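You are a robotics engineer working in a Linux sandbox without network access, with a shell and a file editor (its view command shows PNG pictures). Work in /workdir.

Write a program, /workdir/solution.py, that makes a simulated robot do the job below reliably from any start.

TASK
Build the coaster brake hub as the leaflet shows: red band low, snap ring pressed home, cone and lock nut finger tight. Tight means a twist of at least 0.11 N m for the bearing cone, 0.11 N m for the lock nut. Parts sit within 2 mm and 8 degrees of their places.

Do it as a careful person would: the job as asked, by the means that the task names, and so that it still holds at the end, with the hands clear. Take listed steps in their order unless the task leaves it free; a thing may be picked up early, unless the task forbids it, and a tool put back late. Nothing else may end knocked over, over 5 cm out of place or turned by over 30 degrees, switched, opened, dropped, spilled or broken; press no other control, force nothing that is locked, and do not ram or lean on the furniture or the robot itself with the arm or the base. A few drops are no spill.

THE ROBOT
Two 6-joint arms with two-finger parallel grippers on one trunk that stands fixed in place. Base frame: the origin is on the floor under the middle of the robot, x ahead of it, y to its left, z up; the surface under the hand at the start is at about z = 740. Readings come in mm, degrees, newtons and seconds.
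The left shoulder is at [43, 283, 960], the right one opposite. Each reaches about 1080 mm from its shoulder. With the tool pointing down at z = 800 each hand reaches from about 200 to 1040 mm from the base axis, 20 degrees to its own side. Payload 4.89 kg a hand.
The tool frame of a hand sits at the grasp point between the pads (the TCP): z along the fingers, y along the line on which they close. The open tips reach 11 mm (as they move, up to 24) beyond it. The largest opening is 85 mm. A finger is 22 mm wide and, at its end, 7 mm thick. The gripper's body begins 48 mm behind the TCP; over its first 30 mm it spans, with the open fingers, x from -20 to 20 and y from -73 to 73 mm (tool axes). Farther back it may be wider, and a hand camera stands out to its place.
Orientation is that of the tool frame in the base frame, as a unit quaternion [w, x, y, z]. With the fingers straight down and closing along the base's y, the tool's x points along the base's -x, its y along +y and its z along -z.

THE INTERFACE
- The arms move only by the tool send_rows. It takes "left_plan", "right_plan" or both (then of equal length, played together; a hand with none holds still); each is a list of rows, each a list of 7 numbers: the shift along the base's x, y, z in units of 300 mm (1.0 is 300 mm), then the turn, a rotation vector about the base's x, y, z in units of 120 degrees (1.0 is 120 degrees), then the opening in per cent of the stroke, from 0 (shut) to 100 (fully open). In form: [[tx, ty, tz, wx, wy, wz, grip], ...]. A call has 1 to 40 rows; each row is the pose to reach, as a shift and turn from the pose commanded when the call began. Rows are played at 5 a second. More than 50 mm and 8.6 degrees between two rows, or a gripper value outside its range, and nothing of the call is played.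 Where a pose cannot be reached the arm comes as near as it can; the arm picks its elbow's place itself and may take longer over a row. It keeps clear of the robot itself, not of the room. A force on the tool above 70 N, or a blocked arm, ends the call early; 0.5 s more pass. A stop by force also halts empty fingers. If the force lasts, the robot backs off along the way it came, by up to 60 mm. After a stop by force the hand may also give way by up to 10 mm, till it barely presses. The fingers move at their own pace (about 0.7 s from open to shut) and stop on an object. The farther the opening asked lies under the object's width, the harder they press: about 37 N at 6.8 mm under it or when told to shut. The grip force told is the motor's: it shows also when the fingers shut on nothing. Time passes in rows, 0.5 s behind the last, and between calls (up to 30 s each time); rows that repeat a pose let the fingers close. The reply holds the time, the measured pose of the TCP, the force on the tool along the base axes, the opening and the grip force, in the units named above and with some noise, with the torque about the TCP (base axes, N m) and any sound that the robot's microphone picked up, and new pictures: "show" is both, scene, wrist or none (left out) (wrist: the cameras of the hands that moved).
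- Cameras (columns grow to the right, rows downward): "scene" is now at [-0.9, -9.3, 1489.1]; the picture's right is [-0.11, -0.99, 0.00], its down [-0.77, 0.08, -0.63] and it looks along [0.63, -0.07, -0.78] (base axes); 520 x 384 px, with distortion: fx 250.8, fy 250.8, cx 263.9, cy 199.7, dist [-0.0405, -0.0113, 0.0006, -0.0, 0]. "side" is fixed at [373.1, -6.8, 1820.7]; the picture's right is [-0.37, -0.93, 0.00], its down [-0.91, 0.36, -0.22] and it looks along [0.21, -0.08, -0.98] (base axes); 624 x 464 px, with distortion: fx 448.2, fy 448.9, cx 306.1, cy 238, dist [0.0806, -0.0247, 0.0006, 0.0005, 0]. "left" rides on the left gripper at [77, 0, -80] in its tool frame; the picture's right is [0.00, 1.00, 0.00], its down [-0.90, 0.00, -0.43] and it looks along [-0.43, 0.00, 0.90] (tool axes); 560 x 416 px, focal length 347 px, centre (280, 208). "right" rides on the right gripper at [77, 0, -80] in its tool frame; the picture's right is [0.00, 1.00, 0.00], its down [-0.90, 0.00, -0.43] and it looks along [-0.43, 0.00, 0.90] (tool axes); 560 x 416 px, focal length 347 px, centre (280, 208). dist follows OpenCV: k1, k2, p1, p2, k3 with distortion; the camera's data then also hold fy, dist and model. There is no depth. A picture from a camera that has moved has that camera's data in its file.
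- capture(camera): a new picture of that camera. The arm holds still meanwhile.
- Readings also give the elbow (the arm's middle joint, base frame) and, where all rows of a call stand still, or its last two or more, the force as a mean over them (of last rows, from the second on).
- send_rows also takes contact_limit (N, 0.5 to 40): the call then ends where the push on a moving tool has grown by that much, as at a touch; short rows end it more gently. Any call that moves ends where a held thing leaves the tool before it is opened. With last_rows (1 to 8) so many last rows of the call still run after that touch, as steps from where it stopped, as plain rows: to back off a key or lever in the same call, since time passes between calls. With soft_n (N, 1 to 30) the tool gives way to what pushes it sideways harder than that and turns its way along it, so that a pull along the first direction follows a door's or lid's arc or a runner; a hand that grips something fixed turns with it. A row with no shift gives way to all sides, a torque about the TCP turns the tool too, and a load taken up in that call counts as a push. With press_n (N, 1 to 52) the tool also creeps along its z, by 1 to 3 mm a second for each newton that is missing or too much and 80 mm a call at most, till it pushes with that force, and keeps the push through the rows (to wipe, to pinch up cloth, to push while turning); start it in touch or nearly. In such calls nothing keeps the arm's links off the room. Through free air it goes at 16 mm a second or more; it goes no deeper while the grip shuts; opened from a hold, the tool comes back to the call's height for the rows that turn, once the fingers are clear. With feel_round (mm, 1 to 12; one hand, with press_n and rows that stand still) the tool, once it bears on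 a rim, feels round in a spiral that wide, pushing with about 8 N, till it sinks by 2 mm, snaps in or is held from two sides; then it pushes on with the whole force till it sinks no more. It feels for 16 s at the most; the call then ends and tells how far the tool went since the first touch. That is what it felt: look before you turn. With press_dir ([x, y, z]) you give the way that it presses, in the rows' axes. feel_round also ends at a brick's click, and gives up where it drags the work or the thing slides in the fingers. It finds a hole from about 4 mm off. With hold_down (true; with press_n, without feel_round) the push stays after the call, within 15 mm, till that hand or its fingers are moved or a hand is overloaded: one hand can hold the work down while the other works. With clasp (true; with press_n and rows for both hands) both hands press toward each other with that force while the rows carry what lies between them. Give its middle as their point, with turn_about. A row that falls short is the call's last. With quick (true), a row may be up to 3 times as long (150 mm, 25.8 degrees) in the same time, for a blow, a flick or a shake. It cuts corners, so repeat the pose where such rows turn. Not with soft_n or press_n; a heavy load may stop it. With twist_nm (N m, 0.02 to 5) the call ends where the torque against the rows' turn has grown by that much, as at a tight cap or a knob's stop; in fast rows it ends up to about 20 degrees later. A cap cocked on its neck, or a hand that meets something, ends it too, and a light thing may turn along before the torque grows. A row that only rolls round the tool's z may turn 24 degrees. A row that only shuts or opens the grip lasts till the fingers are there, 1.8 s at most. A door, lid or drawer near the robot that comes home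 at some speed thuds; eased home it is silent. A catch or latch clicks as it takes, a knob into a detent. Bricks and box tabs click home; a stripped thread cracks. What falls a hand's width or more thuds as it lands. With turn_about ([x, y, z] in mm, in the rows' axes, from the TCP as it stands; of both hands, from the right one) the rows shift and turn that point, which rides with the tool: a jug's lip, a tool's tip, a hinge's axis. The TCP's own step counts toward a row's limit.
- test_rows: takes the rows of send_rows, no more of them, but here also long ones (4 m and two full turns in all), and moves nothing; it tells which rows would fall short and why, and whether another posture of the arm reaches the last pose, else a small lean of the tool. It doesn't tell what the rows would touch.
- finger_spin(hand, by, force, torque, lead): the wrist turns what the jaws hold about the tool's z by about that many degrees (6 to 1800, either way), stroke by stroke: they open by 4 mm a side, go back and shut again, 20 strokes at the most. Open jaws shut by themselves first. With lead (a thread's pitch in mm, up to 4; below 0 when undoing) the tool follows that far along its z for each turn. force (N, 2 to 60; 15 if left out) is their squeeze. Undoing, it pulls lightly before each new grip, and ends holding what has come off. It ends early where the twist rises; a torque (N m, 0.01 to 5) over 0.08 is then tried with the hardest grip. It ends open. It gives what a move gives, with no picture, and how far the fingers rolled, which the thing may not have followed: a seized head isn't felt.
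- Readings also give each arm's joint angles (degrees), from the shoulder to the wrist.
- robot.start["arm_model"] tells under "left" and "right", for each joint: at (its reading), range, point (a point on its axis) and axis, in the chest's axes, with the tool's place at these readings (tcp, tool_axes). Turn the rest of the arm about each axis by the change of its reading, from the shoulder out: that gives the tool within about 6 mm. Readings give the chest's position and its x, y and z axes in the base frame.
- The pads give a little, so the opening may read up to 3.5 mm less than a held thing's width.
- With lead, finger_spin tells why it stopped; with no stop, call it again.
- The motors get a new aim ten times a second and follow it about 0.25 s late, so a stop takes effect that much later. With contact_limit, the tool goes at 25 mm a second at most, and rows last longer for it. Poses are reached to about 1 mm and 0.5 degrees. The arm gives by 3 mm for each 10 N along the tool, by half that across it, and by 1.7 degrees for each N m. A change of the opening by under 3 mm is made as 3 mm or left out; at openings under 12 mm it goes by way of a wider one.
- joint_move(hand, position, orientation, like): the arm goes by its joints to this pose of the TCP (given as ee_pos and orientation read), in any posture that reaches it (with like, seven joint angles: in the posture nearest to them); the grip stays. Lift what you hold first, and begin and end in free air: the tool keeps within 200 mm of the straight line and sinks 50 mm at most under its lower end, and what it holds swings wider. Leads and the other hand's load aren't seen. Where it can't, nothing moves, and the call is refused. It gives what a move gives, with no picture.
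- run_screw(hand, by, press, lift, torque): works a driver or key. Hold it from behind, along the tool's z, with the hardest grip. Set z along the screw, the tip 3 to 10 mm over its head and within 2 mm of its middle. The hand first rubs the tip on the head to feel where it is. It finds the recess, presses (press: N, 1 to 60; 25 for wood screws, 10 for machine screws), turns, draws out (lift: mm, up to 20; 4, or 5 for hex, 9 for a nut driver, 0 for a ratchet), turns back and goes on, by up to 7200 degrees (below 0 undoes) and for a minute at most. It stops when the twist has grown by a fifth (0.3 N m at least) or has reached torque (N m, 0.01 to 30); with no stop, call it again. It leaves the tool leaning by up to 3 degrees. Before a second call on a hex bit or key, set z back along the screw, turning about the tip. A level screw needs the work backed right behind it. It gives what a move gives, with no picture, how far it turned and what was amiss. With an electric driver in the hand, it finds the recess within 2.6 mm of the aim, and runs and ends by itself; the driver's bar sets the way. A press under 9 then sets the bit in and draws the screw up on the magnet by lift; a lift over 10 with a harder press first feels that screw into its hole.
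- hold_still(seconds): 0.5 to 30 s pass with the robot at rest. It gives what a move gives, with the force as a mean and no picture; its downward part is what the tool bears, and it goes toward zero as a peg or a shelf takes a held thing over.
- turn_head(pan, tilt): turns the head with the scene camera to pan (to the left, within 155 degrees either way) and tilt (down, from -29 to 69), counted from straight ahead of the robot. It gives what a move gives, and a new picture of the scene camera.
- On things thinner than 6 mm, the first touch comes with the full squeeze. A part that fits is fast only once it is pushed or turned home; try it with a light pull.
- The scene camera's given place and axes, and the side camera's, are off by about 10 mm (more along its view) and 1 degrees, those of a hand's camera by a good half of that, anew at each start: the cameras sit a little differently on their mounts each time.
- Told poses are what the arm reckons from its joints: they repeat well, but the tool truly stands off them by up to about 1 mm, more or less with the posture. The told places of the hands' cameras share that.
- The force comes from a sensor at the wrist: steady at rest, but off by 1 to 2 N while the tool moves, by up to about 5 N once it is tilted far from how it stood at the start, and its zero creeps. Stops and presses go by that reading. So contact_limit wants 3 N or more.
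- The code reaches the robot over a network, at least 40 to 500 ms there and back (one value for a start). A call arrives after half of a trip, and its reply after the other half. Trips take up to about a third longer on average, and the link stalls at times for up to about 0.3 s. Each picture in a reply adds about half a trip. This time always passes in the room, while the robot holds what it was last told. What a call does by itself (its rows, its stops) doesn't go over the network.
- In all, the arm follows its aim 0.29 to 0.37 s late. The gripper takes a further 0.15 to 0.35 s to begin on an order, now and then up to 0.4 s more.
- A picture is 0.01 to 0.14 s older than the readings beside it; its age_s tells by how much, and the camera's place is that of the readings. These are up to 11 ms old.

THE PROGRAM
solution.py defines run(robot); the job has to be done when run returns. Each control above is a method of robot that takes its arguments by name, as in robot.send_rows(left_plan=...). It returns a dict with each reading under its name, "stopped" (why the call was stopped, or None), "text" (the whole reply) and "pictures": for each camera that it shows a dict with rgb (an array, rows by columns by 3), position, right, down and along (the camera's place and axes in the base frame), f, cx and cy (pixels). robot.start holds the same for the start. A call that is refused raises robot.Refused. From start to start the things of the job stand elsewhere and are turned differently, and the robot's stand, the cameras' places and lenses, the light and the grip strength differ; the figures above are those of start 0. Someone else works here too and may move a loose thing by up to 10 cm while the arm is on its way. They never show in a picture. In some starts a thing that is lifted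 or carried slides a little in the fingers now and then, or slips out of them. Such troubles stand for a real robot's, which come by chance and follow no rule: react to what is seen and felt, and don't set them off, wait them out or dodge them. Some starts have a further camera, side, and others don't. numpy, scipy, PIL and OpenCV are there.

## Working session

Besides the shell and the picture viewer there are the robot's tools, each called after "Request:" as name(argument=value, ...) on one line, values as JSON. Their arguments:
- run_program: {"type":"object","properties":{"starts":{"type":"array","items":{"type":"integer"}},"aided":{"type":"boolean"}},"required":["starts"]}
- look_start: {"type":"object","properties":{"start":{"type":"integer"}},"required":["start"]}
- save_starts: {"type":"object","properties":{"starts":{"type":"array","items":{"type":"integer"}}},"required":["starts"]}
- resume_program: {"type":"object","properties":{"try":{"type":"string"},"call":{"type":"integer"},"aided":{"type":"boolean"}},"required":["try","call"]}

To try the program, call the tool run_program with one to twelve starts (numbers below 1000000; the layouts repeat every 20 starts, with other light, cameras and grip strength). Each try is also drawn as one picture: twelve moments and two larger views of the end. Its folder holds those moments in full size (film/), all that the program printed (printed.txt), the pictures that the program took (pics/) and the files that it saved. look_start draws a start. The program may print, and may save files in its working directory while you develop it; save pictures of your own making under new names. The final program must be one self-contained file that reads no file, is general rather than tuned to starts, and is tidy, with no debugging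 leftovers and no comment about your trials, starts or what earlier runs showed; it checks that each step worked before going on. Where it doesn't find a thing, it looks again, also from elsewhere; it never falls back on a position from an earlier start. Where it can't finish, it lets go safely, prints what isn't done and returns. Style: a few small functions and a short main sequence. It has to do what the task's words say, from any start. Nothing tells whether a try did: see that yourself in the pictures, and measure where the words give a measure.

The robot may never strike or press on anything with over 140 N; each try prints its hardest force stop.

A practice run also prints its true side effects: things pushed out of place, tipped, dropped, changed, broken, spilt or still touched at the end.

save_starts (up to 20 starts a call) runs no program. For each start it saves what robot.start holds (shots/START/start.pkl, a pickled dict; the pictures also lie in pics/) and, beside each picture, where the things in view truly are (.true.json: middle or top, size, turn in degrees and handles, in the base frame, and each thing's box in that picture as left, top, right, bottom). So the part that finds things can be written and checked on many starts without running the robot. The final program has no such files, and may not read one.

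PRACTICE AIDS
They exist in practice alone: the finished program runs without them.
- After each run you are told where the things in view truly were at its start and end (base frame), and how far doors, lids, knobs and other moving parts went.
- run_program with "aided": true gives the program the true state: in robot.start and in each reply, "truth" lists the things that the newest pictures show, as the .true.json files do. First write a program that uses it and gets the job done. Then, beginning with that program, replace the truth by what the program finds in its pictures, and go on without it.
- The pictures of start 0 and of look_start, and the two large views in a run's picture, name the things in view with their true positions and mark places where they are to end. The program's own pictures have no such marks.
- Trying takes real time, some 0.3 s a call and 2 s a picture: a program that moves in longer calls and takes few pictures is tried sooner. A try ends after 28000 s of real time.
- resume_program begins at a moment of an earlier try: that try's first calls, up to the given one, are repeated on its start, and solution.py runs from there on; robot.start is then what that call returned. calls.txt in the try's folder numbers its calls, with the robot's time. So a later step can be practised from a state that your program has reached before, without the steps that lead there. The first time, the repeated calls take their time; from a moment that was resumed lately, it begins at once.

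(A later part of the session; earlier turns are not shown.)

```bash
cd /workdir && cat src/g_bench.py dev.py
```

```text
# ---------------------------------------------------------------- looking and fetching

# Hand poses from which an arm sees its side of the table: x, y, yaw (both mirrored for the right arm) and pitch.
OVERVIEW = [(440, 430, 0, -10), (420, 120, 0, -12), (590, 50, 20, -12), (600, 230, 85, -5), (560, 300, -30, 20),
            (600, 330, -90, 0), (640, 490, -15, -15), (800, 420, 10, -15), (790, 230, -50, -5), (740, 80, 15, -8)]
AXLE_TOP = TABLE + SHAPES["fixture"].high[2]


def view_pose(target, distance, yaw, pitch):
    """The hand pose that has the target a little above the middle of its picture."""
    T = hand_pose((0, 0, 0), yaw, pitch)
    camera = T @ CAMERA @ turn(4 * X)
    return shifted(T, target - distance * camera[:3, 2] - camera[:3, 3])


class Bench:
    """The two arms, and what is known about the things in front of them."""

    def __init__(self, robot):
        self.arms = [Arm(robot, side) for side in ("left", "right")]
        self.furniture, self.loose, self.built = [], [], []
        self.fixture = self.table = None

    def bodies(self, but=None):
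        return [body for body in self.furniture + self.loose + self.built if body is not but]

    def park(self, but=None):
        for arm in self.arms:
            home = hand_pose((380, 560 * arm.sign, 1100), 0)
            if arm is not but and np.linalg.norm(arm.aim - home) > 5:
                arm.travel(home, self.bodies())

    def overview(self, arm, height=1045):
        self.park(but=arm)
        views = []
        for x, y, yaw, pitch in OVERVIEW:
            goal = hand_pose((x, y * arm.sign, height), yaw * arm.sign, pitch)
            if arm.room([goal], self.bodies())[0] > 10:
                arm.travel(goal, self.bodies())
                if arm.opening < 85:
                    arm.grip(85)
                views.append(arm.photo())
        return views

    def look(self, arm, target, count=2, distance=190, pitches=(-25, -10, 5)):
        """Pictures of a place from directions that differ, with nothing in between."""
        self.park(but=arm)
        bodies, views = self.bodies(), []
        poses = [view_pose(target, distance + back, yaw, pitch) for back in (0, 35, 80) for pitch in pitches for yaw in range(-120, 121, 30)]
        gaps = np.minimum(arm.room(poses, bodies), arm.room(poses, bodies, 70))
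        poses = [T for T, gap in zip(poses, gaps) if gap > 10 and T[2, 3] > 850]
        eyes = np.array([(T @ CAMERA)[:3, 3] for T in poses]).reshape(-1, 3)
        around = target + np.c_[polar(12, np.arange(0, 360, 60)), np.zeros(6)]
        others = [body for body in bodies if body.distance(target[None])[0] > 12]
        hidden = np.array([sum(body.hides(around, eye).mean() for body in others) for eye in eyes])
        for _ in range(count):
            spread = np.min([angle(eyes - target, view.eye - target) for view in views], 0) if views else -angle(eyes - target, Z) / 2
            effort = np.array([np.linalg.norm(rotvec(T @ inv(arm.aim))) for T in poses])
            merit = 1.5 * np.minimum(spread, 30) - effort / 6 - np.linalg.norm(eyes - target, axis=1) / 4 - 60 * hidden
            goal = next((poses[k] for k in np.argsort(-merit)[:8] if arm.route(poses[k], bodies)), None)
            if goal is None:
                raise Failed("the %s arm finds no place to look from" % arm.side)
            arm.travel(goal, bodies)
            views.append(arm.photo())
        return views

    def survey(self):
        """Calibrates the cameras, finds everything, and brings both arms to agree on where the axle is."""
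        views = []
        for arm in self.arms:
            views.append(self.overview(arm))
            calibrate(arm, views[-1])
        self.table = find_table(views[0] + views[1])
        self.furniture = find_furniture(views[0] + views[1], self.table)
        self.fixture = self.furniture[2]
        self.take_stock(views[0] + views[1])
        for arm, far in zip(self.arms[::-1], views[::-1]):
            near = self.look(arm, self.fixture.T[:3, 3] + 80 * Z, 5, 170, (-20, 0, 20))
            calibrate(arm, far + near)
            seen = Body("fixture", self.fixture.T)
            share = fit(seen, near, freedom([3, 3, 3], [0, 0, 1]), self.loose)
            if share < 0.25:
                raise Failed("the axle is not to be seen clearly")
            arm.bias = (self.fixture.T - seen.T)[:3, 3] * [1, 1, 0]
            arm.aim, arm.T = shifted(arm.aim, arm.bias), shifted(arm.T, arm.bias)
            note(arm.side, 0, arm.mount); note('  fixture %.2f' % share, seen.T[:3, 3], 'bias', arm.bias)  #dev

    def lacking(self):
        """The kinds of the parts that are neither built in nor known to lie somewhere, the largest first."""
        kinds = [step.kind for step in STEPS[len(self.built):]]
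        for part in self.loose:
            kinds.remove(part.kind)
        return sorted(kinds, key=lambda kind: -SHAPES[kind].radius)

    def take_stock(self, views):
        """Finds the parts that are not built in yet: where they were last seen, on their seats, or anywhere."""
        self.loose = [part for part in self.loose if not missing(part, views, self.bodies(but=part))]
        for board in self.furniture[:2]:
            for kind, seat, _ in SEATS[board.kind]:
                part = Body(kind, board.T @ pose(seat))
                if kind in self.lacking() and evidence(part, views, self.bodies())[1] > 0.4:
                    self.loose.append(part)
                note('  seat', kind, np.array(evidence(part, views, self.bodies(but=part))))  #dev
        for kind in self.lacking():
            part, merit = search(kind, views, self.bodies(), self.table)
            if merit > 0.9:
                self.loose.append(part)
            note('  found', kind, '%.2f' % merit, *((part.middle, 'tilt %.0f' % angle(part.T[:3, 2], Z)) if part else ()))  #dev

    def on_axle(self, part):
        return np.linalg.norm((part.middle - self.fixture.T[:3, 3])[:2]) < 18

    def lose(self, part):
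        self.loose.remove(part)
        raise Failed("the %s is no longer where it was" % part.kind)

    def nearer_arm(self, point):
        return self.arms[0] if point[1] > 30 else self.arms[1]

    def inspect(self, part):
        """Takes a close look at a part and its neighbours."""
        views = self.look(self.nearer_arm(part.middle), part.middle)
        found, merit = recognise(part.kind, views, part.middle, self.bodies(but=part), guess=part.T)
        note('  inspect %.2f' % merit, found.middle, found.middle - part.middle, 'tilt %.1f' % angle(found.T[:3, 2], Z), 'yaw %.0f' % heading(found.T[:3, 0]), ['%.2f/%d' % (m, angle(b.T[:3, 2], Z)) for b, m in found.alts[1:5]])  #dev
        if merit < 0.85:
            self.lose(part)
        part.T = found.T
        if part.kind == "hub sprocket":
            fit_spin(part, views, self.bodies(but=part), SPINS[part.kind])
        for other in self.loose:
            if other is not part and np.linalg.norm(other.middle - part.middle) < 130 and missing(other, views, self.bodies(but=other)):
                self.lose(other)

    def free_spots(self, kind, near):
        """Places to put a part down: its free pedestals, or else places on the table or a board with much room around them."""
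        spots = [apply(self.furniture[0].T, seat) for name, seat, _ in SEATS["ring board"] if name == kind]
        spots = [spot for spot in spots if all(part.distance(spot[None])[0] > 40 for part in self.loose)]
        if spots:
            return spots
        spots = ground(GRID[::13, ::13][(self.table[::13, ::13] > 70)], self.furniture)
        spots = spots[(abs(spots[:, 0] - 560) < 190) & (abs(spots[:, 1]) < 480)]
        rims = spots[:, None] + np.c_[polar(40, np.arange(0, 360, 30)), np.zeros(12)]
        spots = spots[(ground(rims, self.furniture)[..., 2] == spots[:, 2:]).all(1)]
        board = self.furniture[1]
        room = np.min([body.distance(spots) for body in self.bodies(but=board)]
                      + [peg.distance(apply(inv(board.T), spots)) for peg in board.shape.layers[1:]], 0)
        merit, chosen = np.where(room > 35, np.minimum(room, 110) - np.linalg.norm(spots - near, axis=1) / 10, -999), []
        while len(chosen) < 4 and merit.max() > -999:
            chosen.append(spots[merit.argmax()])
            merit[np.linalg.norm(spots - chosen[-1], axis=1) < 90] = -999
        return chosen

    def way_to_stand(self, part):
        """A way to stand a part up on a free spot or, failing that, to lay it down there with its top toward the robot."""
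        def on_spots(turns):
            return [shifted(T, spot - apply(T, part.shape.middle) * [1, 1, 0] - apply(T, part.shape.points)[:, 2].min() * Z)
                    for spot in spots for T in turns]

        spots = self.free_spots(part.kind, part.middle)
        spins = [turn(a * Z) for a in ((0, 180) if part.kind == "brake shoe" else range(0, 360, 15))]
        yaws = [turn(a * Z) for a in range(0, 360, 30)]
        facing = [turn(a * Z) for a in (150, 180, 210)]
        lying = [turn(-heading(part.T[:3, 2]) * Z) @ pose(axes=part.T[:3, :3])]
        if part.T[2, 2] < -0.5:
            lying = [turn(LYING[part.kind][0] * Y) @ spin for spin in spins]
        for turns in (yaws, [yaw @ turn(13 * Y) @ spin for yaw in yaws for spin in spins], [yaw @ T for yaw in facing for T in lying]):
            way = spots and plan(self.arms, part, on_spots(turns), self.bodies(but=part))
            if way:
                return way
        raise Failed("the %s cannot be gripped where it is" % part.kind)

    def pick(self, part, way):
        arm, grasp, others = way.arm, way.grasp, self.bodies(but=part)
        note('  plan', arm.side, 'pitch', grasp.pitch, 'side', grasp.side, 'held', way.held[:3, 3], 'yaws %.0f %.0f' % (heading(-(way.start @ inv(way.held))[:3, 0]), heading(-(way.goal @ inv(way.held))[:3, 0])), 'tilts %.0f %.0f' % tuple(angle((T @ inv(way.held))[:3, 2], -Z) for T in (way.start, way.goal)), way.goal[:3, 3])  #dev
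        self.park(but=arm)
        arm.grip(grasp.width + 9)
        part.T = way.start
        arm.travel(shifted(part.T @ inv(way.held), 40 * Z), self.bodies())
        view = arm.photo()
        if missing(part, [view], others):
            self.lose(part)
        share = fit(part, [view], freedom([0.7, 0.7, 0], [0, 0, 1]), others, (5, 3, 2, 1.5))
        note('  hover %.2f' % share, np.array(part.last), (part.T - way.start)[:3, 3])  #dev
        goal = part.T @ inv(way.held)
        arm.go(shifted(goal, 25 * Z))
        if arm.sink(goal[2, 3] + 3) > 1.5 or arm.sink(goal[2, 3] - 0.2, 0.8, 5) > 1.7:
            raise Failed("the fingers meet something beside the %s" % part.kind)
        at = arm.T
        arm.grip(grasp.width - 8)
        note('  grip', arm.width, (at - goal)[:3, 3], arm.force)  #dev
        if abs(arm.width - grasp.width) > 3.5:
            raise Failed("the %s is not between the fingers" % part.kind)
        arm.held = Body(part.kind, inv(at) @ part.T)
        arm.held.T = shifted(arm.held.T, (way.held - arm.held.T)[1, 3] * Y)
        self.loose.remove(part)
        self.lift(arm, 40)

    def lift(self, arm, least):
        """Raises the held part straight up, and right off the axle if it is on that."""
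        part = Body(arm.held.kind, arm.aim @ arm.held.T)
        by = max(AXLE_TOP + 12 - part.T[2, 3], least) if self.on_axle(part) else least
        arm.check(arm.line(shifted(arm.aim, by * Z), 5, contact_limit=25))

    def see_held(self, arm):
        """Measures how the part sits between the fingers now: as it was taken, unless it has clearly slid."""
        view = arm.photo()
        axes, start = view.tool[:3, :3], view.tool @ arm.held.T
        pivot, best = apply(view.tool, (tip_reach(arm.width) - 4) * Z), Body(arm.held.kind, start)
        top = fit(best, [view], freedom([1, 1, 0.15], [0.5, 0.5, 0.5]), (), (5, 3, 2, 1.5)) + 0.17
        first = top - 0.17; alt = 0  #dev
        for x, z, lean in itertools.product((0, -3, 3), (0, 3, 6), (0, -9, 9)):
            part = Body(arm.held.kind, pose(axes @ [x, 0, z]) @ turn(lean * axes[:, 1], pivot) @ start)
            share = fit(part, [view], freedom([1, 0.5, 1], [0.3, 2, 0.3], axes))
            alt = max(alt, share)  #dev
            if share > top:
                top, best = share, part
        note('  in hand %.2f (slid %.2f)' % (first, alt), (best.T - start)[:3, 3] @ axes, rotvec(best.T @ inv(start)) @ axes, 'width', arm.width, 'SLID' * int(alt > first + 0.17), true_held(arm, view, best))  #dev
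        arm.held.T = inv(view.tool) @ best.T
        return view

    def let_go(self, arm):
        """Opens the fingers and draws them up."""
        arm.held = None
        arm.grip(arm.width + 8)
        arm.rise(15, 4)
        arm.rise(25)

    def set_down(self, arm, goal):
        arm.travel(shifted(goal @ inv(arm.held.T), 25 * Z), self.bodies())
        self.see_held(arm)
        tool = goal @ inv(arm.held.T)
        arm.go(shifted(tool, 6 * Z), 10)
        arm.sink(tool[2, 3] - 2, 1, 4)
        rest = goal if goal[2, 2] < 0.9 else pose(goal[:3, 3]) @ swing(goal[:3, 2], Z) @ pose(axes=goal[:3, :3])
        self.loose.append(Body(arm.held.kind, rest))
        self.let_go(arm)

    def put_aside(self, arm):
        """Lifts the held part clear and stands it on a free spot."""
        self.lift(arm, 5)
        goals = np.array([pose(spot) @ turn(a * Z) for spot in self.free_spots(arm.held.kind, arm.aim[:3, 3]) for a in range(0, 360, 30)])
        if not len(goals):
            raise Failed("there is no room to put the %s down" % arm.held.kind)
        self.set_down(arm, goals[rate(arm, pose(2 * Z) @ goals @ inv(arm.held.T), self.bodies(), arm.width, 2).argmax()])

    def fetch(self, kind, goals):
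        """Takes up a part of that kind so that it can go to one of the goals, standing it up first if need be."""
        for _ in range(5):
            parts = [part for part in self.loose if part.kind == kind]
            if not parts:
                raise Failed("no %s is to be seen" % kind)
            part = max(parts, key=lambda part: part.T[2, 2] + 3 * self.on_axle(part))
            if not self.on_axle(part):
                self.inspect(part)
            way = plan(self.arms, part, goals, self.bodies(but=part), 45) if part.T[2, 2] > 0.9 else None
            if way:
                self.pick(part, way)
                return way
            way = self.way_to_stand(part)
            self.pick(part, way)
            self.set_down(way.arm, way.goal)
        raise Failed("the %s does not stay upright" % kind)

# ---------------------------------------------------------------- dev only
import pickle, time, os, sys
np.set_printoptions(precision=2, suppress=True, linewidth=160)
REC = []
def note(*a): print(*(['[%d]' % REC[0].n] if REC else []), *a, flush=True, file=REC[0].notes if REC else None)
class Rec:
    def __init__(s, robot):
        s.robot, s.start, s.Refused, s.n, s.last = robot, robot.start, robot.Refused, 0, robot.start
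        s.log = open('log.txt', 'w'); s.notes = open('notes.txt', 'w'); s.t0 = time.time(); REC.append(s)
    def __getattr__(s, name):
        def call(**kw):
            r = getattr(s.robot, name)(**kw); s.n += 1
            side = kw.get('hand') or kw.get('camera') or ('left' if 'left_plan' in kw else 'right')
            if 'left_ee_pos' in r: s.last = r
            a = {k: (len(v) if k.endswith('_plan') else v) for k, v in kw.items()}
            extra = [l for l in r['text'].split('\n') if not l.startswith(('left_', 'right_', 'chest', 'head', 'time_s', 'left joints', 'right joints'))]
            print(s.n, '%.0f' % (time.time() - s.t0), r.get('time_s'), name, a, *[r.get(side + k) for k in ('_ee_pos', '_width', '_contact_force', '_moment')], ' | '.join(extra)[:600], file=s.log, flush=True)
            if name == 'capture':
                s.__dict__['truth'] = r.get('truth')
                pic = dict(r['pictures'][kw['camera']]); pic.update(side=side, width=s.last.get(side + '_width'), truth=r.get('truth'), n=s.n)
                pic['rgb'] = cv2.imencode('.png', pic['rgb'][..., ::-1])[1]
                os.makedirs('pk', exist_ok=True); pickle.dump(pic, open('pk/%04d.pkl' % s.n, 'wb'))
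            return r
        return call
def true_state(bench, part):
    ts = bench.arms[0].robot.robot.capture(camera='scene').get('truth') if bench.arms[0].robot.start.get('truth') else None
    if ts is not None: bench.arms[0].robot.n += 1
    return [(t['centre'], t['yaw'], t['tilt'], t['foot_top_z']) for t in ts or [] if t['name'] == part.kind and np.linalg.norm(t['centre'] - part.middle) < 60]
def dump(bench, tag):
    d = dict(bench.__dict__); os.makedirs('st', exist_ok=True)
    d['arms'] = [{k: v for k, v in a.__dict__.items() if k not in ('robot', 'reply', 'held')} for a in bench.arms]
    for k in ('furniture', 'loose', 'built'): d[k] = [(b.kind, b.T) for b in d[k]]
    d['fixture'] = bench.fixture.T
    pickle.dump(d, open('st/%s_%04d.pkl' % (tag, REC[0].n), 'wb'))
def restore(bench, f):
    d = pickle.load(open(f, 'rb'))
    for a, x in zip(bench.arms, d.pop('arms')): a.__dict__.update(x)
    for k in ('furniture', 'loose', 'built'): d[k] = [Body(*b) for b in d[k]]
    d['fixture'] = next(b for b in d['furniture'] if b.kind == 'fixture')
    bench.__dict__.update(d)
def true_held(arm, view, part):
    return [(np.array(t['centre']) - part.middle, t['tilt']) for t in getattr(arm.robot, 'truth', None) or [] if t['name'] == part.kind and np.linalg.norm(t['centre'] - part.middle) < 30]
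```

```bash
cd /workdir && cat src/h_job.py off.py; cat exp/arch.py
```

```text
# ---------------------------------------------------------------- building

def over_axle(bench, arm, goal, outward=0.0):
    """Carries the part over the axle and measures it. Returns the tool pose that has it upright at the goal."""
    arm.travel(shifted(goal @ inv(arm.held.T), (AXLE_TOP + 12 - goal[2, 3]) * Z + outward * goal[:3, 0]), bench.bodies())
    bench.see_held(arm)
    tool = goal @ inv(arm.held.T)
    if arm.room([shifted(tool, 1.5 * Z)], bench.bodies(), arm.width)[0] < 0:
        raise Failed("the %s has slid too far in the fingers" % arm.held.kind)
    return tool


def sink_in(arm, tool, height):
    """Lowers the held part to a height, feeling for the way in wherever it is held up."""
    for spin in (0, 3.5, -3.5, 0):
        if arm.sink(height) < 3:
            return
        arm.wiggle(turn(spin * Z, (tool @ arm.held.T)[:3, 3]) @ tool)
    if arm.sink(height) > 3:
        raise Failed("the %s does not go down" % arm.held.kind)


def slide_on(bench, arm, step, goal):
    """For a part that the fingers follow down the axle; it is lined up again where its tight fit begins."""
    tool = over_axle(bench, arm, goal)
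    arm.go(shifted(tool, (AXLE_TOP + 4 - goal[2, 3]) * Z), 10)
    for height in (step.mouth, -1) if step.mouth else (-1,):
        arm.settle(tool)
        sink_in(arm, tool, tool[2, 3] + height)


def drop_in(bench, arm, step, goal):
    """For a ring that the fingers cannot follow to its seat: it is let go just inside the fit."""
    tool = over_axle(bench, arm, goal)
    arm.go(shifted(tool, (AXLE_TOP + 4 - goal[2, 3]) * Z), 10)
    sink_in(arm, tool, tool[2, 3] + step.mouth)
    arm.settle(tool)
    if arm.sink(tool[2, 3] - 0.7, 0.7, 4) > 1.1:
        arm.wiggle(tool)


def lay_on(bench, arm, step, goal):
    """A shoe goes down beside the brake cone, then in against it."""
    outward = goal[:3, 0]
    tool = over_axle(bench, arm, goal, 6)
    arm.go(shifted(tool, 6 * outward + 25 * Z), 20)
    arm.go(shifted(tool, 2 * outward + 14 * Z), 4)
    arm.settle(shifted(tool, 2 * outward))
    arm.sink(tool[2, 3] + 2)
    arm.line(shifted(arm.aim, -4 * outward), 0.7, contact_limit=4)
    note('   in', bool(arm.reply['stopped']), (arm.T - tool)[:3, 3], arm.force)  #dev
    if abs(arm.sink(tool[2, 3] - 2, 0.7, 5) - 2) > 2:
        raise Failed("the %s does not sit down" % step.kind)


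def close_shoes(bench):
    """Pinches the two shoes together so that the shell can pass over them."""
    middle = bench.fixture.T @ pose((0, 0, 60))
    poses = np.array([middle @ hand_pose((0, 0, 0), yaw, pitch) @ pose((-4 * np.sign(pitch), 0, 5 - tip_reach(33)))
                      for pitch in (28, -28, 40, -40) for yaw in (0, 180, 15, 195, -15, 165)])
    order = np.arange(len(poses))
    merits = [rate(arm, poses, bench.bodies(), 38, 3) - order // 12 - (order % 6 > 1) / 2 for arm in bench.arms]
    arm, tool = bench.arms[np.max(merits, 1).argmax()], poses[np.max(merits, 0).argmax()]
    note('  pinch', arm.side, np.max(merits), np.max(merits, 0).argmax())  #dev
    bench.park(but=arm)
    arm.grip(46)
    arm.travel(shifted(tool, 30 * Z), bench.bodies())
    arm.sink(tool[2, 3])
    arm.settle(tool)
    arm.grip(31)
    note('  pinched', arm.width, arm.force)  #dev
    arm.grip(46)
    arm.rise(40)


def find_notches(bench):
    """Measures how the driver is turned, which the sprocket's tabs have to match."""
    driver = next(part for part in bench.built if part.kind == "driver")
    views = bench.look(bench.nearer_arm(driver.middle), driver.middle + 20 * Z, 3, 150, (-20, -5, 10))
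    fit_spin(driver, views, bench.bodies(but=driver), range(0, 120, 3))


def astride(bench, arm, part, height, width):
    """Brings the finger tips, pointing straight down, over the part. Returns the tool pose that has them at a height of it."""
    easy = -20 * arm.sign
    tool = hand_pose(part.T[:3, 3] + (height + tip_reach(width)) * Z, easy + wrap(heading(-arm.aim[:3, 0]) - easy, 60))
    if np.linalg.norm((arm.aim - tool)[:2, 3]) > 20:
        arm.travel(shifted(tool, (AXLE_TOP + 40 - tool[2, 3]) * Z), bench.bodies())
    arm.go(shifted(tool, max(arm.aim[2, 3] - tool[2, 3], 3) * Z), 10)
    return tool


def touch_top(bench, arm, part, width):
    """Sets the finger tips on top of the part. Returns the tool pose that they have there if the part is on its seat."""
    tool = astride(bench, arm, part, part.shape.high[2], width)
    arm.sink(tool[2, 3] + 10)
    arm.grip(width)
    arm.settle(tool)
    arm.sink(tool[2, 3] - 2.5, 0.45, 4)
    note('   top %.1f' % (arm.T - tool)[2, 3])  #dev
    return tool


def tamp(bench, arm, part, width=None, slack=1.3):
    """Feels whether a ring lies as low as it should, and coaxes it down with the finger tips if not. Returns as touch_top."""
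    tool = touch_top(bench, arm, part, width or 1.28 * part.shape.high[0])
    for _ in range(3):
        if arm.T[2, 3] > tool[2, 3] + slack and arm.wiggle(tool):
            arm.sink(tool[2, 3] - 2.5, 0.45, 4)
    if not -1.3 < arm.T[2, 3] - tool[2, 3] <= slack:
        raise Failed("the %s does not lie on its seat" % part.kind)
    return tool


def press_home(bench, arm, part):
    """Presses the snap ring down with the finger tips until it snaps."""
    tool = tamp(bench, arm, part, 36.5, 2.8)
    for force in (15, 30, 42, 52):
        arm.play([arm.aim] * 10, press_n=force)
        note('   press', force, (arm.T - tool)[:3, 3], arm.force, arm.width, 'heard' in arm.reply['text'])  #dev
        if "snap" in arm.reply["text"] or "click" in arm.reply["text"]:
            return
    arm.rise(20, 5)
    if (touch_top(bench, arm, part, 36.5) - arm.T)[2, 3] < -0.6:
        raise Failed("the snap ring does not snap")


def tighten(bench, arm, part):
    """Turns the part down its thread until two tries in a row meet the torque, and feels that it has reached its seat."""
    width, tight = GRIPS[part.kind][0][0], 0
    arm.grip(width + 12)
    for _ in range(8):
        tool = astride(bench, arm, part, 3.2, width)
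        if arm.sink(tool[2, 3], 2) > 2:
            raise Failed("the fingers meet something beside the %s" % part.kind)
        arm.settle(tool)
        reply = arm.spin(by=900, force=15, torque=0.2, lead=1.0)
        note('   spin', (arm.T - tool)[:3, 3], arm.width, reply['stopped'], [l for l in reply['text'].split('\n') if 'rolled' in l or 'heard' in l])  #dev
        if arm.width < width + 3:
            raise Failed("the %s is not between the fingers" % part.kind)
        tight = tight + 1 if "torque asked" in str(reply["stopped"]) else 0
        if tight == 2:
            arm.rise(16, 4)
            if abs((touch_top(bench, arm, part, 14) - arm.T)[2, 3]) < 1.2:
                return
            break
    raise Failed("the %s does not get tight on its seat" % part.kind)


class Step:
    """A part and the height of its seat over the table; how it is put on, how far above the seat it is let go, and how far
    above that its tight fit begins; what has to be done first, and what then."""

    def __init__(self, kind, height, put=slide_on, above=0.0, mouth=0, first=None, then=None):
        self.kind, self.height, self.put, self.above, self.mouth, self.first, self.then = kind, height, put, above, mouth, first, then


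STEPS = [
    Step("large dust cover", 34, mouth=13),
    Step("large ball ring", 38, mouth=9),
    Step("clutch spring", 56),
    Step("brake shoe", 45, lay_on),
    Step("brake shoe", 45, lay_on),
    Step("clutch cone", 67, mouth=7),
    Step("hub shell", 38.5, mouth=33, first=close_shoes),
    Step("large ball ring", 104, drop_in, 2.5, 5, then=tamp),
    Step("driver", 83.5),
    Step("small dust cover", 113, mouth=13),
    Step("hub sprocket", 116.3, mouth=10, first=find_notches),
    Step("snap ring", 119.5, drop_in, 2.3, 5, then=press_home),
    Step("small ball ring", 120.7, drop_in, 2.7, 4, then=tamp),
    Step("bearing cone", 126.5, above=5.5, then=tighten),
    Step("lock nut", 137.7, above=7.3, then=tighten),
]


def seats(bench, step):
    """The poses in which the part may end."""
    frame, yaws = bench.fixture.T, range(0, 360, 15)
    if step.kind == "brake shoe":
        taken = [part.T[:3, 0] @ frame[:3, 1] for part in bench.built if part.kind == step.kind]
        yaws = [yaw for yaw in (90, -90) if all(yaw * side < 0 for side in taken)]
    if step.kind == "hub sprocket":
        driver = next(part for part in bench.built if part.kind == "driver")
        yaws = heading((inv(frame) @ driver.T)[:3, 0]) + np.array([0, 120, 240])
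    return [frame @ pose(step.height * Z) @ turn(yaw * Z) for yaw in yaws]


def find_on_axle(bench, views, part):
    """Looks for the part on its seat and on the axle above it. Returns it as seen, or None."""
    others, trials = bench.bodies(but=part), []
    for lift, spin in itertools.product(np.arange(0, AXLE_TOP - part.T[2, 3], 4), PHASES.get(part.kind, [0])):
        if lift > 10 and max(trials[:3], key=lambda trial: trial[0])[0] > 0.45:
            break
        seen, free = Body(part.kind, shifted(part.T, lift * Z) @ turn(spin * Z)), 2 if lift else 0.7
        trials.append((fit(seen, views, freedom([1.5, 1.5, free], [2 * free, 2 * free, 4]), others) - 0.08 * bool(lift), seen))
    share, seen = max(trials, key=lambda trial: trial[0])
    note('  seated %.2f' % share, np.array([t[0] for t in trials[:5]]), seen.middle - part.middle, rotvec(seen.T @ inv(part.T)), true_state(bench, part))  #dev
    alike = [body for body in others if METALS.get(body.kind) == METALS.get(part.kind)]
    note('    through %.2f' % shining_through(seen, views, others), np.array(evidence(seen, views, alike)))  #dev
    return seen if share - shining_through(seen, views, others) / 2 > 0.15 and not missing(seen, views, alike) else None


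def near_seat(seen, seat, above=0.0):
    off = (seen.T - seat)[:3, 3]
    return np.hypot(*off[:2]) < 3 and -3 < off[2] < above + 3 and angle(seen.T[:3, 2], Z) < 7


def check_seated(bench, arm, part):
    """Looks whether the part is on its seat; in doubt, the other arm looks too."""
    bench.built.append(part)
    try:
        for arm in (arm, bench.arms[arm is bench.arms[0]]):
            seen = find_on_axle(bench, bench.look(arm, part.middle, 2, 160, (-5, 10, 25)), part)
            if seen and near_seat(seen, part.T):
                return
    finally:
        bench.built.pop()
    raise Failed("the %s is not on its seat" % part.kind)


def put_on(bench, step):
    """Puts the step's part on the axle, unless it is there already. Returns the arm to go on with, and the seat."""
    for part in filter(bench.on_axle, bench.loose):
        seat = min(seats(bench, step), key=lambda seat: np.linalg.norm(seat - part.T))
        if part.kind == step.kind and near_seat(part, seat, step.above * (step.then is tighten)):
            bench.loose.remove(part)
            arm = bench.nearer_arm(part.middle)
            bench.park(but=arm)
            return arm, seat
    if step.first and not any(map(bench.on_axle, bench.loose)):
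        step.first(bench)
    goals = [shifted(seat, step.above * Z) for seat in seats(bench, step)]
    way = bench.fetch(step.kind, goals)
    step.put(bench, way.arm, step, way.goal)
    bench.let_go(way.arm)
    return way.arm, shifted(way.goal, -step.above * Z)


def install(bench, step):
    """One try at a step. Its end is felt with the finger tips where they go on working, and looked at elsewhere."""
    arm, seat = put_on(bench, step)
    part = Body(step.kind, seat)
    if step.then:
        step.then(bench, arm, part)
        arm.rise(8, 5)
        arm.grip(arm.width + 8)
        arm.rise(40)
    else:
        check_seated(bench, arm, part)
    bench.built.append(part)


def free_hands(bench):
    """Puts down what a hand still holds, and lifts the hands."""
    for arm in bench.arms:
        arm.play([arm.aim] * 3)
        if arm.holds():
            bench.put_aside(arm)
        arm.held = None
        if arm.aim[2, 3] < 1000:
            arm.grip(arm.width + 6)
            arm.rise(45, 6)


def recover(bench, step, height):
    """Frees the hands and finds everything anew, also a part that has stayed on the axle."""
    free_hands(bench)
    bench.loose = [part for part in bench.loose if not bench.on_axle(part)]
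    column = Body("column", bench.fixture.T, Shape((step.height, AXLE_TOP - TABLE + 10, SHAPES[step.kind].high[0]), spacing=8))
    bench.furniture.append(column)
    try:
        bench.take_stock(bench.overview(bench.arms[0], height) + bench.overview(bench.arms[1], height))
        if step.kind not in bench.lacking():
            return
        views = bench.look(bench.nearer_arm(column.middle), column.middle, 3, 190, (-5, 10, 25))
    finally:
        bench.furniture.pop()
    for seat in seats(bench, step)[:2 if step.kind == "brake shoe" else 1]:
        seen = step.kind in bench.lacking() and find_on_axle(bench, views, Body(step.kind, seat))
        if seen:
            if seen.kind == "hub sprocket":
                fit_spin(seen, views, bench.bodies(), SPINS[seen.kind])
            bench.loose.append(seen)


def complete(bench, step):
    """Tries a step until it has worked. Returns whether it has."""
    for attempt in range(7):
        try:
            if attempt:
                recover(bench, step, 1045 if attempt % 2 else 980)
            dump(bench, '%02d' % len(bench.built)); note('STEP', len(bench.built), step.kind, 't=%.0f' % max(a.reply['time_s'] for a in bench.arms))  #dev
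            install(bench, step)
            return True
        except Failed as trouble:
            print("Trouble with the %s: %s." % (step.kind, trouble))
            note("TROUBLE", trouble)  #dev
    return False


def run(robot):
    robot = Rec(robot)  #dev
    bench = Bench(robot)
    bench.survey()
    finish(bench)


def finish(bench):
    while len(bench.built) < len(STEPS) and complete(bench, STEPS[len(bench.built)]):
        pass
    free_hands(bench)
    bench.park()
from core import *
import pickle,glob,json,os,re,time
from mont import mont
np.set_printoptions(precision=2, suppress=True, linewidth=160)
class FakeArm:
    def __init__(s,side): s.side=side; s.mount=np.zeros(6); s.bias=np.zeros(3); s.width=85; s.held=None; s.sign=1 if side=='left' else -1
def loadpic(f):
    p=pickle.load(open(f,'rb')); p['rgb']=cv2.imdecode(p['rgb'],1)[...,::-1]; return p
def mounts(d):
    m={}
    for l in open(d+('/notes.txt' if os.path.exists(d+'/notes.txt') else '/printed.txt')):
        r=re.match(r'(?:\[\d+\] )?(left|right) [^\[]*\[(.*)\]',l)
        if r and len(r[2].split())==6: m[r[1]]=np.array(r[2].split(),float)
    return m
def views(d,side=None,lo=0,hi=1e9,mount=None):
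    arms={s:FakeArm(s) for s in ('left','right')}
    for s,m in (mount or mounts(d)).items(): arms[s].mount=m
    out=[]
    for f in sorted(glob.glob(d+'/pk/*.pkl')):
        if not lo<=int(f[-8:-4])<=hi: continue
        p=loadpic(f)
        if p['side'] in arms and side in (None,p['side']):
            a=arms[p['side']]; a.width=p['width']; v=View(p,a); v.n=p['n']; v.truth=p['truth']; out.append(v)
    return out
def truth(s):
    T={}
    for f in glob.glob(f'/workdir/shots/{s%20}/pics/*.true.json'):
        for t in json.load(open(f))['things']: T[(t['name'],tuple(t['centre']))]=t
    return list(T.values())
def bgr(v,gamma=1): return np.clip(255*(v.rgb[...,::-1]/255.)**gamma,0,255).astype(np.uint8).copy()
def draw(v,bodies,at=None,half=60,sc=3,gamma=0.7,others=()):
    im=bgr(v,gamma)
    c=v.project(bodies[0].middle if at is None else np.array(at,float)) if half else np.array([280,208])
    hx,hy=(half,half) if half else (280,208)
    o=np.round(c-[hx,hy]); M=np.array([[sc,0,(0.5-o[0])*sc-0.5],[0,sc,(0.5-o[1])*sc-0.5]])
    im=cv2.warpAffine(im,M,(int(2*hx*sc),int(2*hy*sc)),flags=cv2.INTER_CUBIC)
    for b in bodies:
        p,t=b.shape.edges(apply(inv(b.T),v.eye)); p=apply(b.T,p); ok=~b.hides(p,v.eye)
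        for o_ in list(others)+v.fingers: ok&=~o_.hides(p,v.eye)
        for u in v.project(p[ok])@M[:,:2].T+M[:,2]:
            if abs(u).max()<5000: cv2.circle(im,tuple(np.int32(u*16)),12,(255,0,255),-1,cv2.LINE_AA,4)
    return im
def rundir(s): return f'/workdir/runs/008_start{s}' if s<20 else f'/workdir/runs/021_start{s}' if s<32 else f'/workdir/runs/022_start{s}'
def truth_run(s):
    T={}
    for f in sorted(glob.glob(rundir(s)+'/pk/*.pkl')):
        for t in pickle.load(open(f,'rb'))['truth'] or []: T[(t['name'],tuple(t['centre']))]=t
    return list(T.values()) or truth(s)
NAMES={'hub parts board':'parts board'}
def truth_bodies(s):
    out=[]
    for t in truth_run(s):
        k=NAMES.get(t['name'],t['name'])
        if k not in SHAPES: continue
        T=turn((t['yaw']+90*(k=='brake shoe'))*Z); b=Body(k,T); b.T=shifted(T,t['centre']-b.middle); b.T[2,3]=t['foot_top_z'][0]; b.tilt=t['tilt']; b.t=t; out.append(b)
    return out
def silh(b,v):
    c=v.project(b.middle); r=int(b.shape.radius*v.focal/np.linalg.norm(b.middle-v.eye)*1.5)+2
    u=np.stack(np.meshgrid(np.arange(-r,r+1),np.arange(-r,r+1)),-1).reshape(-1,2)+np.int32(c)
    u=u[v.inside(u)]
    m=np.zeros(v.rgb.shape[:2],np.uint8)
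    if len(u):
        P=v.eye+v.rays(u)*(np.linalg.norm(b.middle-v.eye)+b.shape.radius*1.3); h=b.hides(P,v.eye)
        for f in v.fingers: h&=~f.hides(P,v.eye)
        m[u[h,1],u[h,0]]=1
    return m
def survey(s):
    V=views(rundir(s))
    for side in ('left','right'):
        VV=[v for v in V if v.arm.side==side]; VV[0].arm.table_tint=table_tint(VV)
    return V
def showmat(v):
    M=v.materials; col={'table':(60,120,60),'wood':(120,180,200),'steel':(255,120,120),'brass':(0,255,255),'copper':(0,0,255)}
    return np.uint8(sum(M[k][...,None]*np.array(c) for k,c in col.items()))
def state(d,n):
    """bench state dumped last before call n"""
    f=max([f for f in glob.glob(d+'/st/*') if int(f[-8:-4])<=n],key=lambda f:int(f[-8:-4]))
    class R0: start=pickle.load(open('/workdir/shots/0/start.pkl','rb')); Refused=KeyError
    B=Bench(R0); restore(B,f); B.fixture=next(b for b in B.furniture if b.kind=='fixture'); return B
def pics(d,B,lo,hi):
    out=[]
    for f in sorted(glob.glob(d+'/pk/*.pkl')):
        if lo<=int(f[-8:-4])<=hi:
            p=loadpic(f)
            if p['side']!='scene':
                a=B.arms[p['side']=='right']; a.bias=a.bias*[1,1,0]; a.width=p['width']; v=View(p,a); v.n=p['n']; v.truth=p['truth']; out.append(v)
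    return out
def notes(d,word): return [(int(l[1:l.index(']')]),l) for l in open(d+'/notes.txt') if word in l and l[0]=='[']
def run(robot):
    robot = Rec(robot)
    B = Bench(robot); restore(B, sorted(__import__('glob').glob('/workdir/runs/032_start6/st/03_*'))[0]); b = B.arms[1]
    def tr(tag):
        t = [t for t in robot.capture(camera='side')['truth'] + b.robot.capture(camera='right')['truth'] if t['name'] == 'brake shoe' and t['centre'][1] < -100]
        print(tag, [(x['centre'], x['yaw'], x['tilt'], x['foot_top_z']) for x in t[:1]], b.T[:3, 3], b.force, b.width)
        return t[0]
    B.park(but=b)
    b.grip(0)
    c = np.array([727, -343, 755.]) + [0.5, 0, 0]
    T = hand_pose(c + (tip_reach(0) + 25) * Z, 0)
    b.travel(T, B.bodies())
    b.sink(c[2] + tip_reach(0) + 4); b.sink(c[2] + tip_reach(0) - 5, 0.7, 4)
    tr('touch')
    print(b.line(shifted(b.aim, -45 * Y), 3, press_n=4))
    t = tr('dragged')
    b.rise(30)
    t = tr('up')
    c = np.array(t['centre'], float); yaw = t['yaw']
    b.grip(36)
    for y0 in (yaw,):
        T = hand_pose(c * [1, 1, 0] + 748 * Z, y0, -52) @ pose((0, 0, 3 - tip_reach(26)))
        T = shifted(T, (744 - (apply(T, hand_balls(26)[:, :3])[:, 2] - hand_balls(26)[:, 3]).min()) * Z)
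        G = turn(-(hand_pose((0, 0, 0), y0)[:3, 1]) * 104, c) @ T
        print('tilts', angle(T[:3, 2], -Z), angle(G[:3, 2], -Z), T[:3, 3], G[:3, 3], b.posture(np.array([T, G]))[0])
        b.go(shifted(T, 30 * Z)); b.sink(T[2, 3]); b.grip(18); tr('gripped')
        b.line(shifted(b.aim, 40 * Z), 5); tr('lifted')
        b.go(shifted(G, 40 * Z)); tr('rolled')
        b.sink(G[2, 3] + 14); b.sink(G[2, 3], 1, 4); tr('down')
        b.grip(36); tr('open'); b.rise(30)
        for k in range(6):
            robot.hold_still(seconds=1.3); tr('wait')
```

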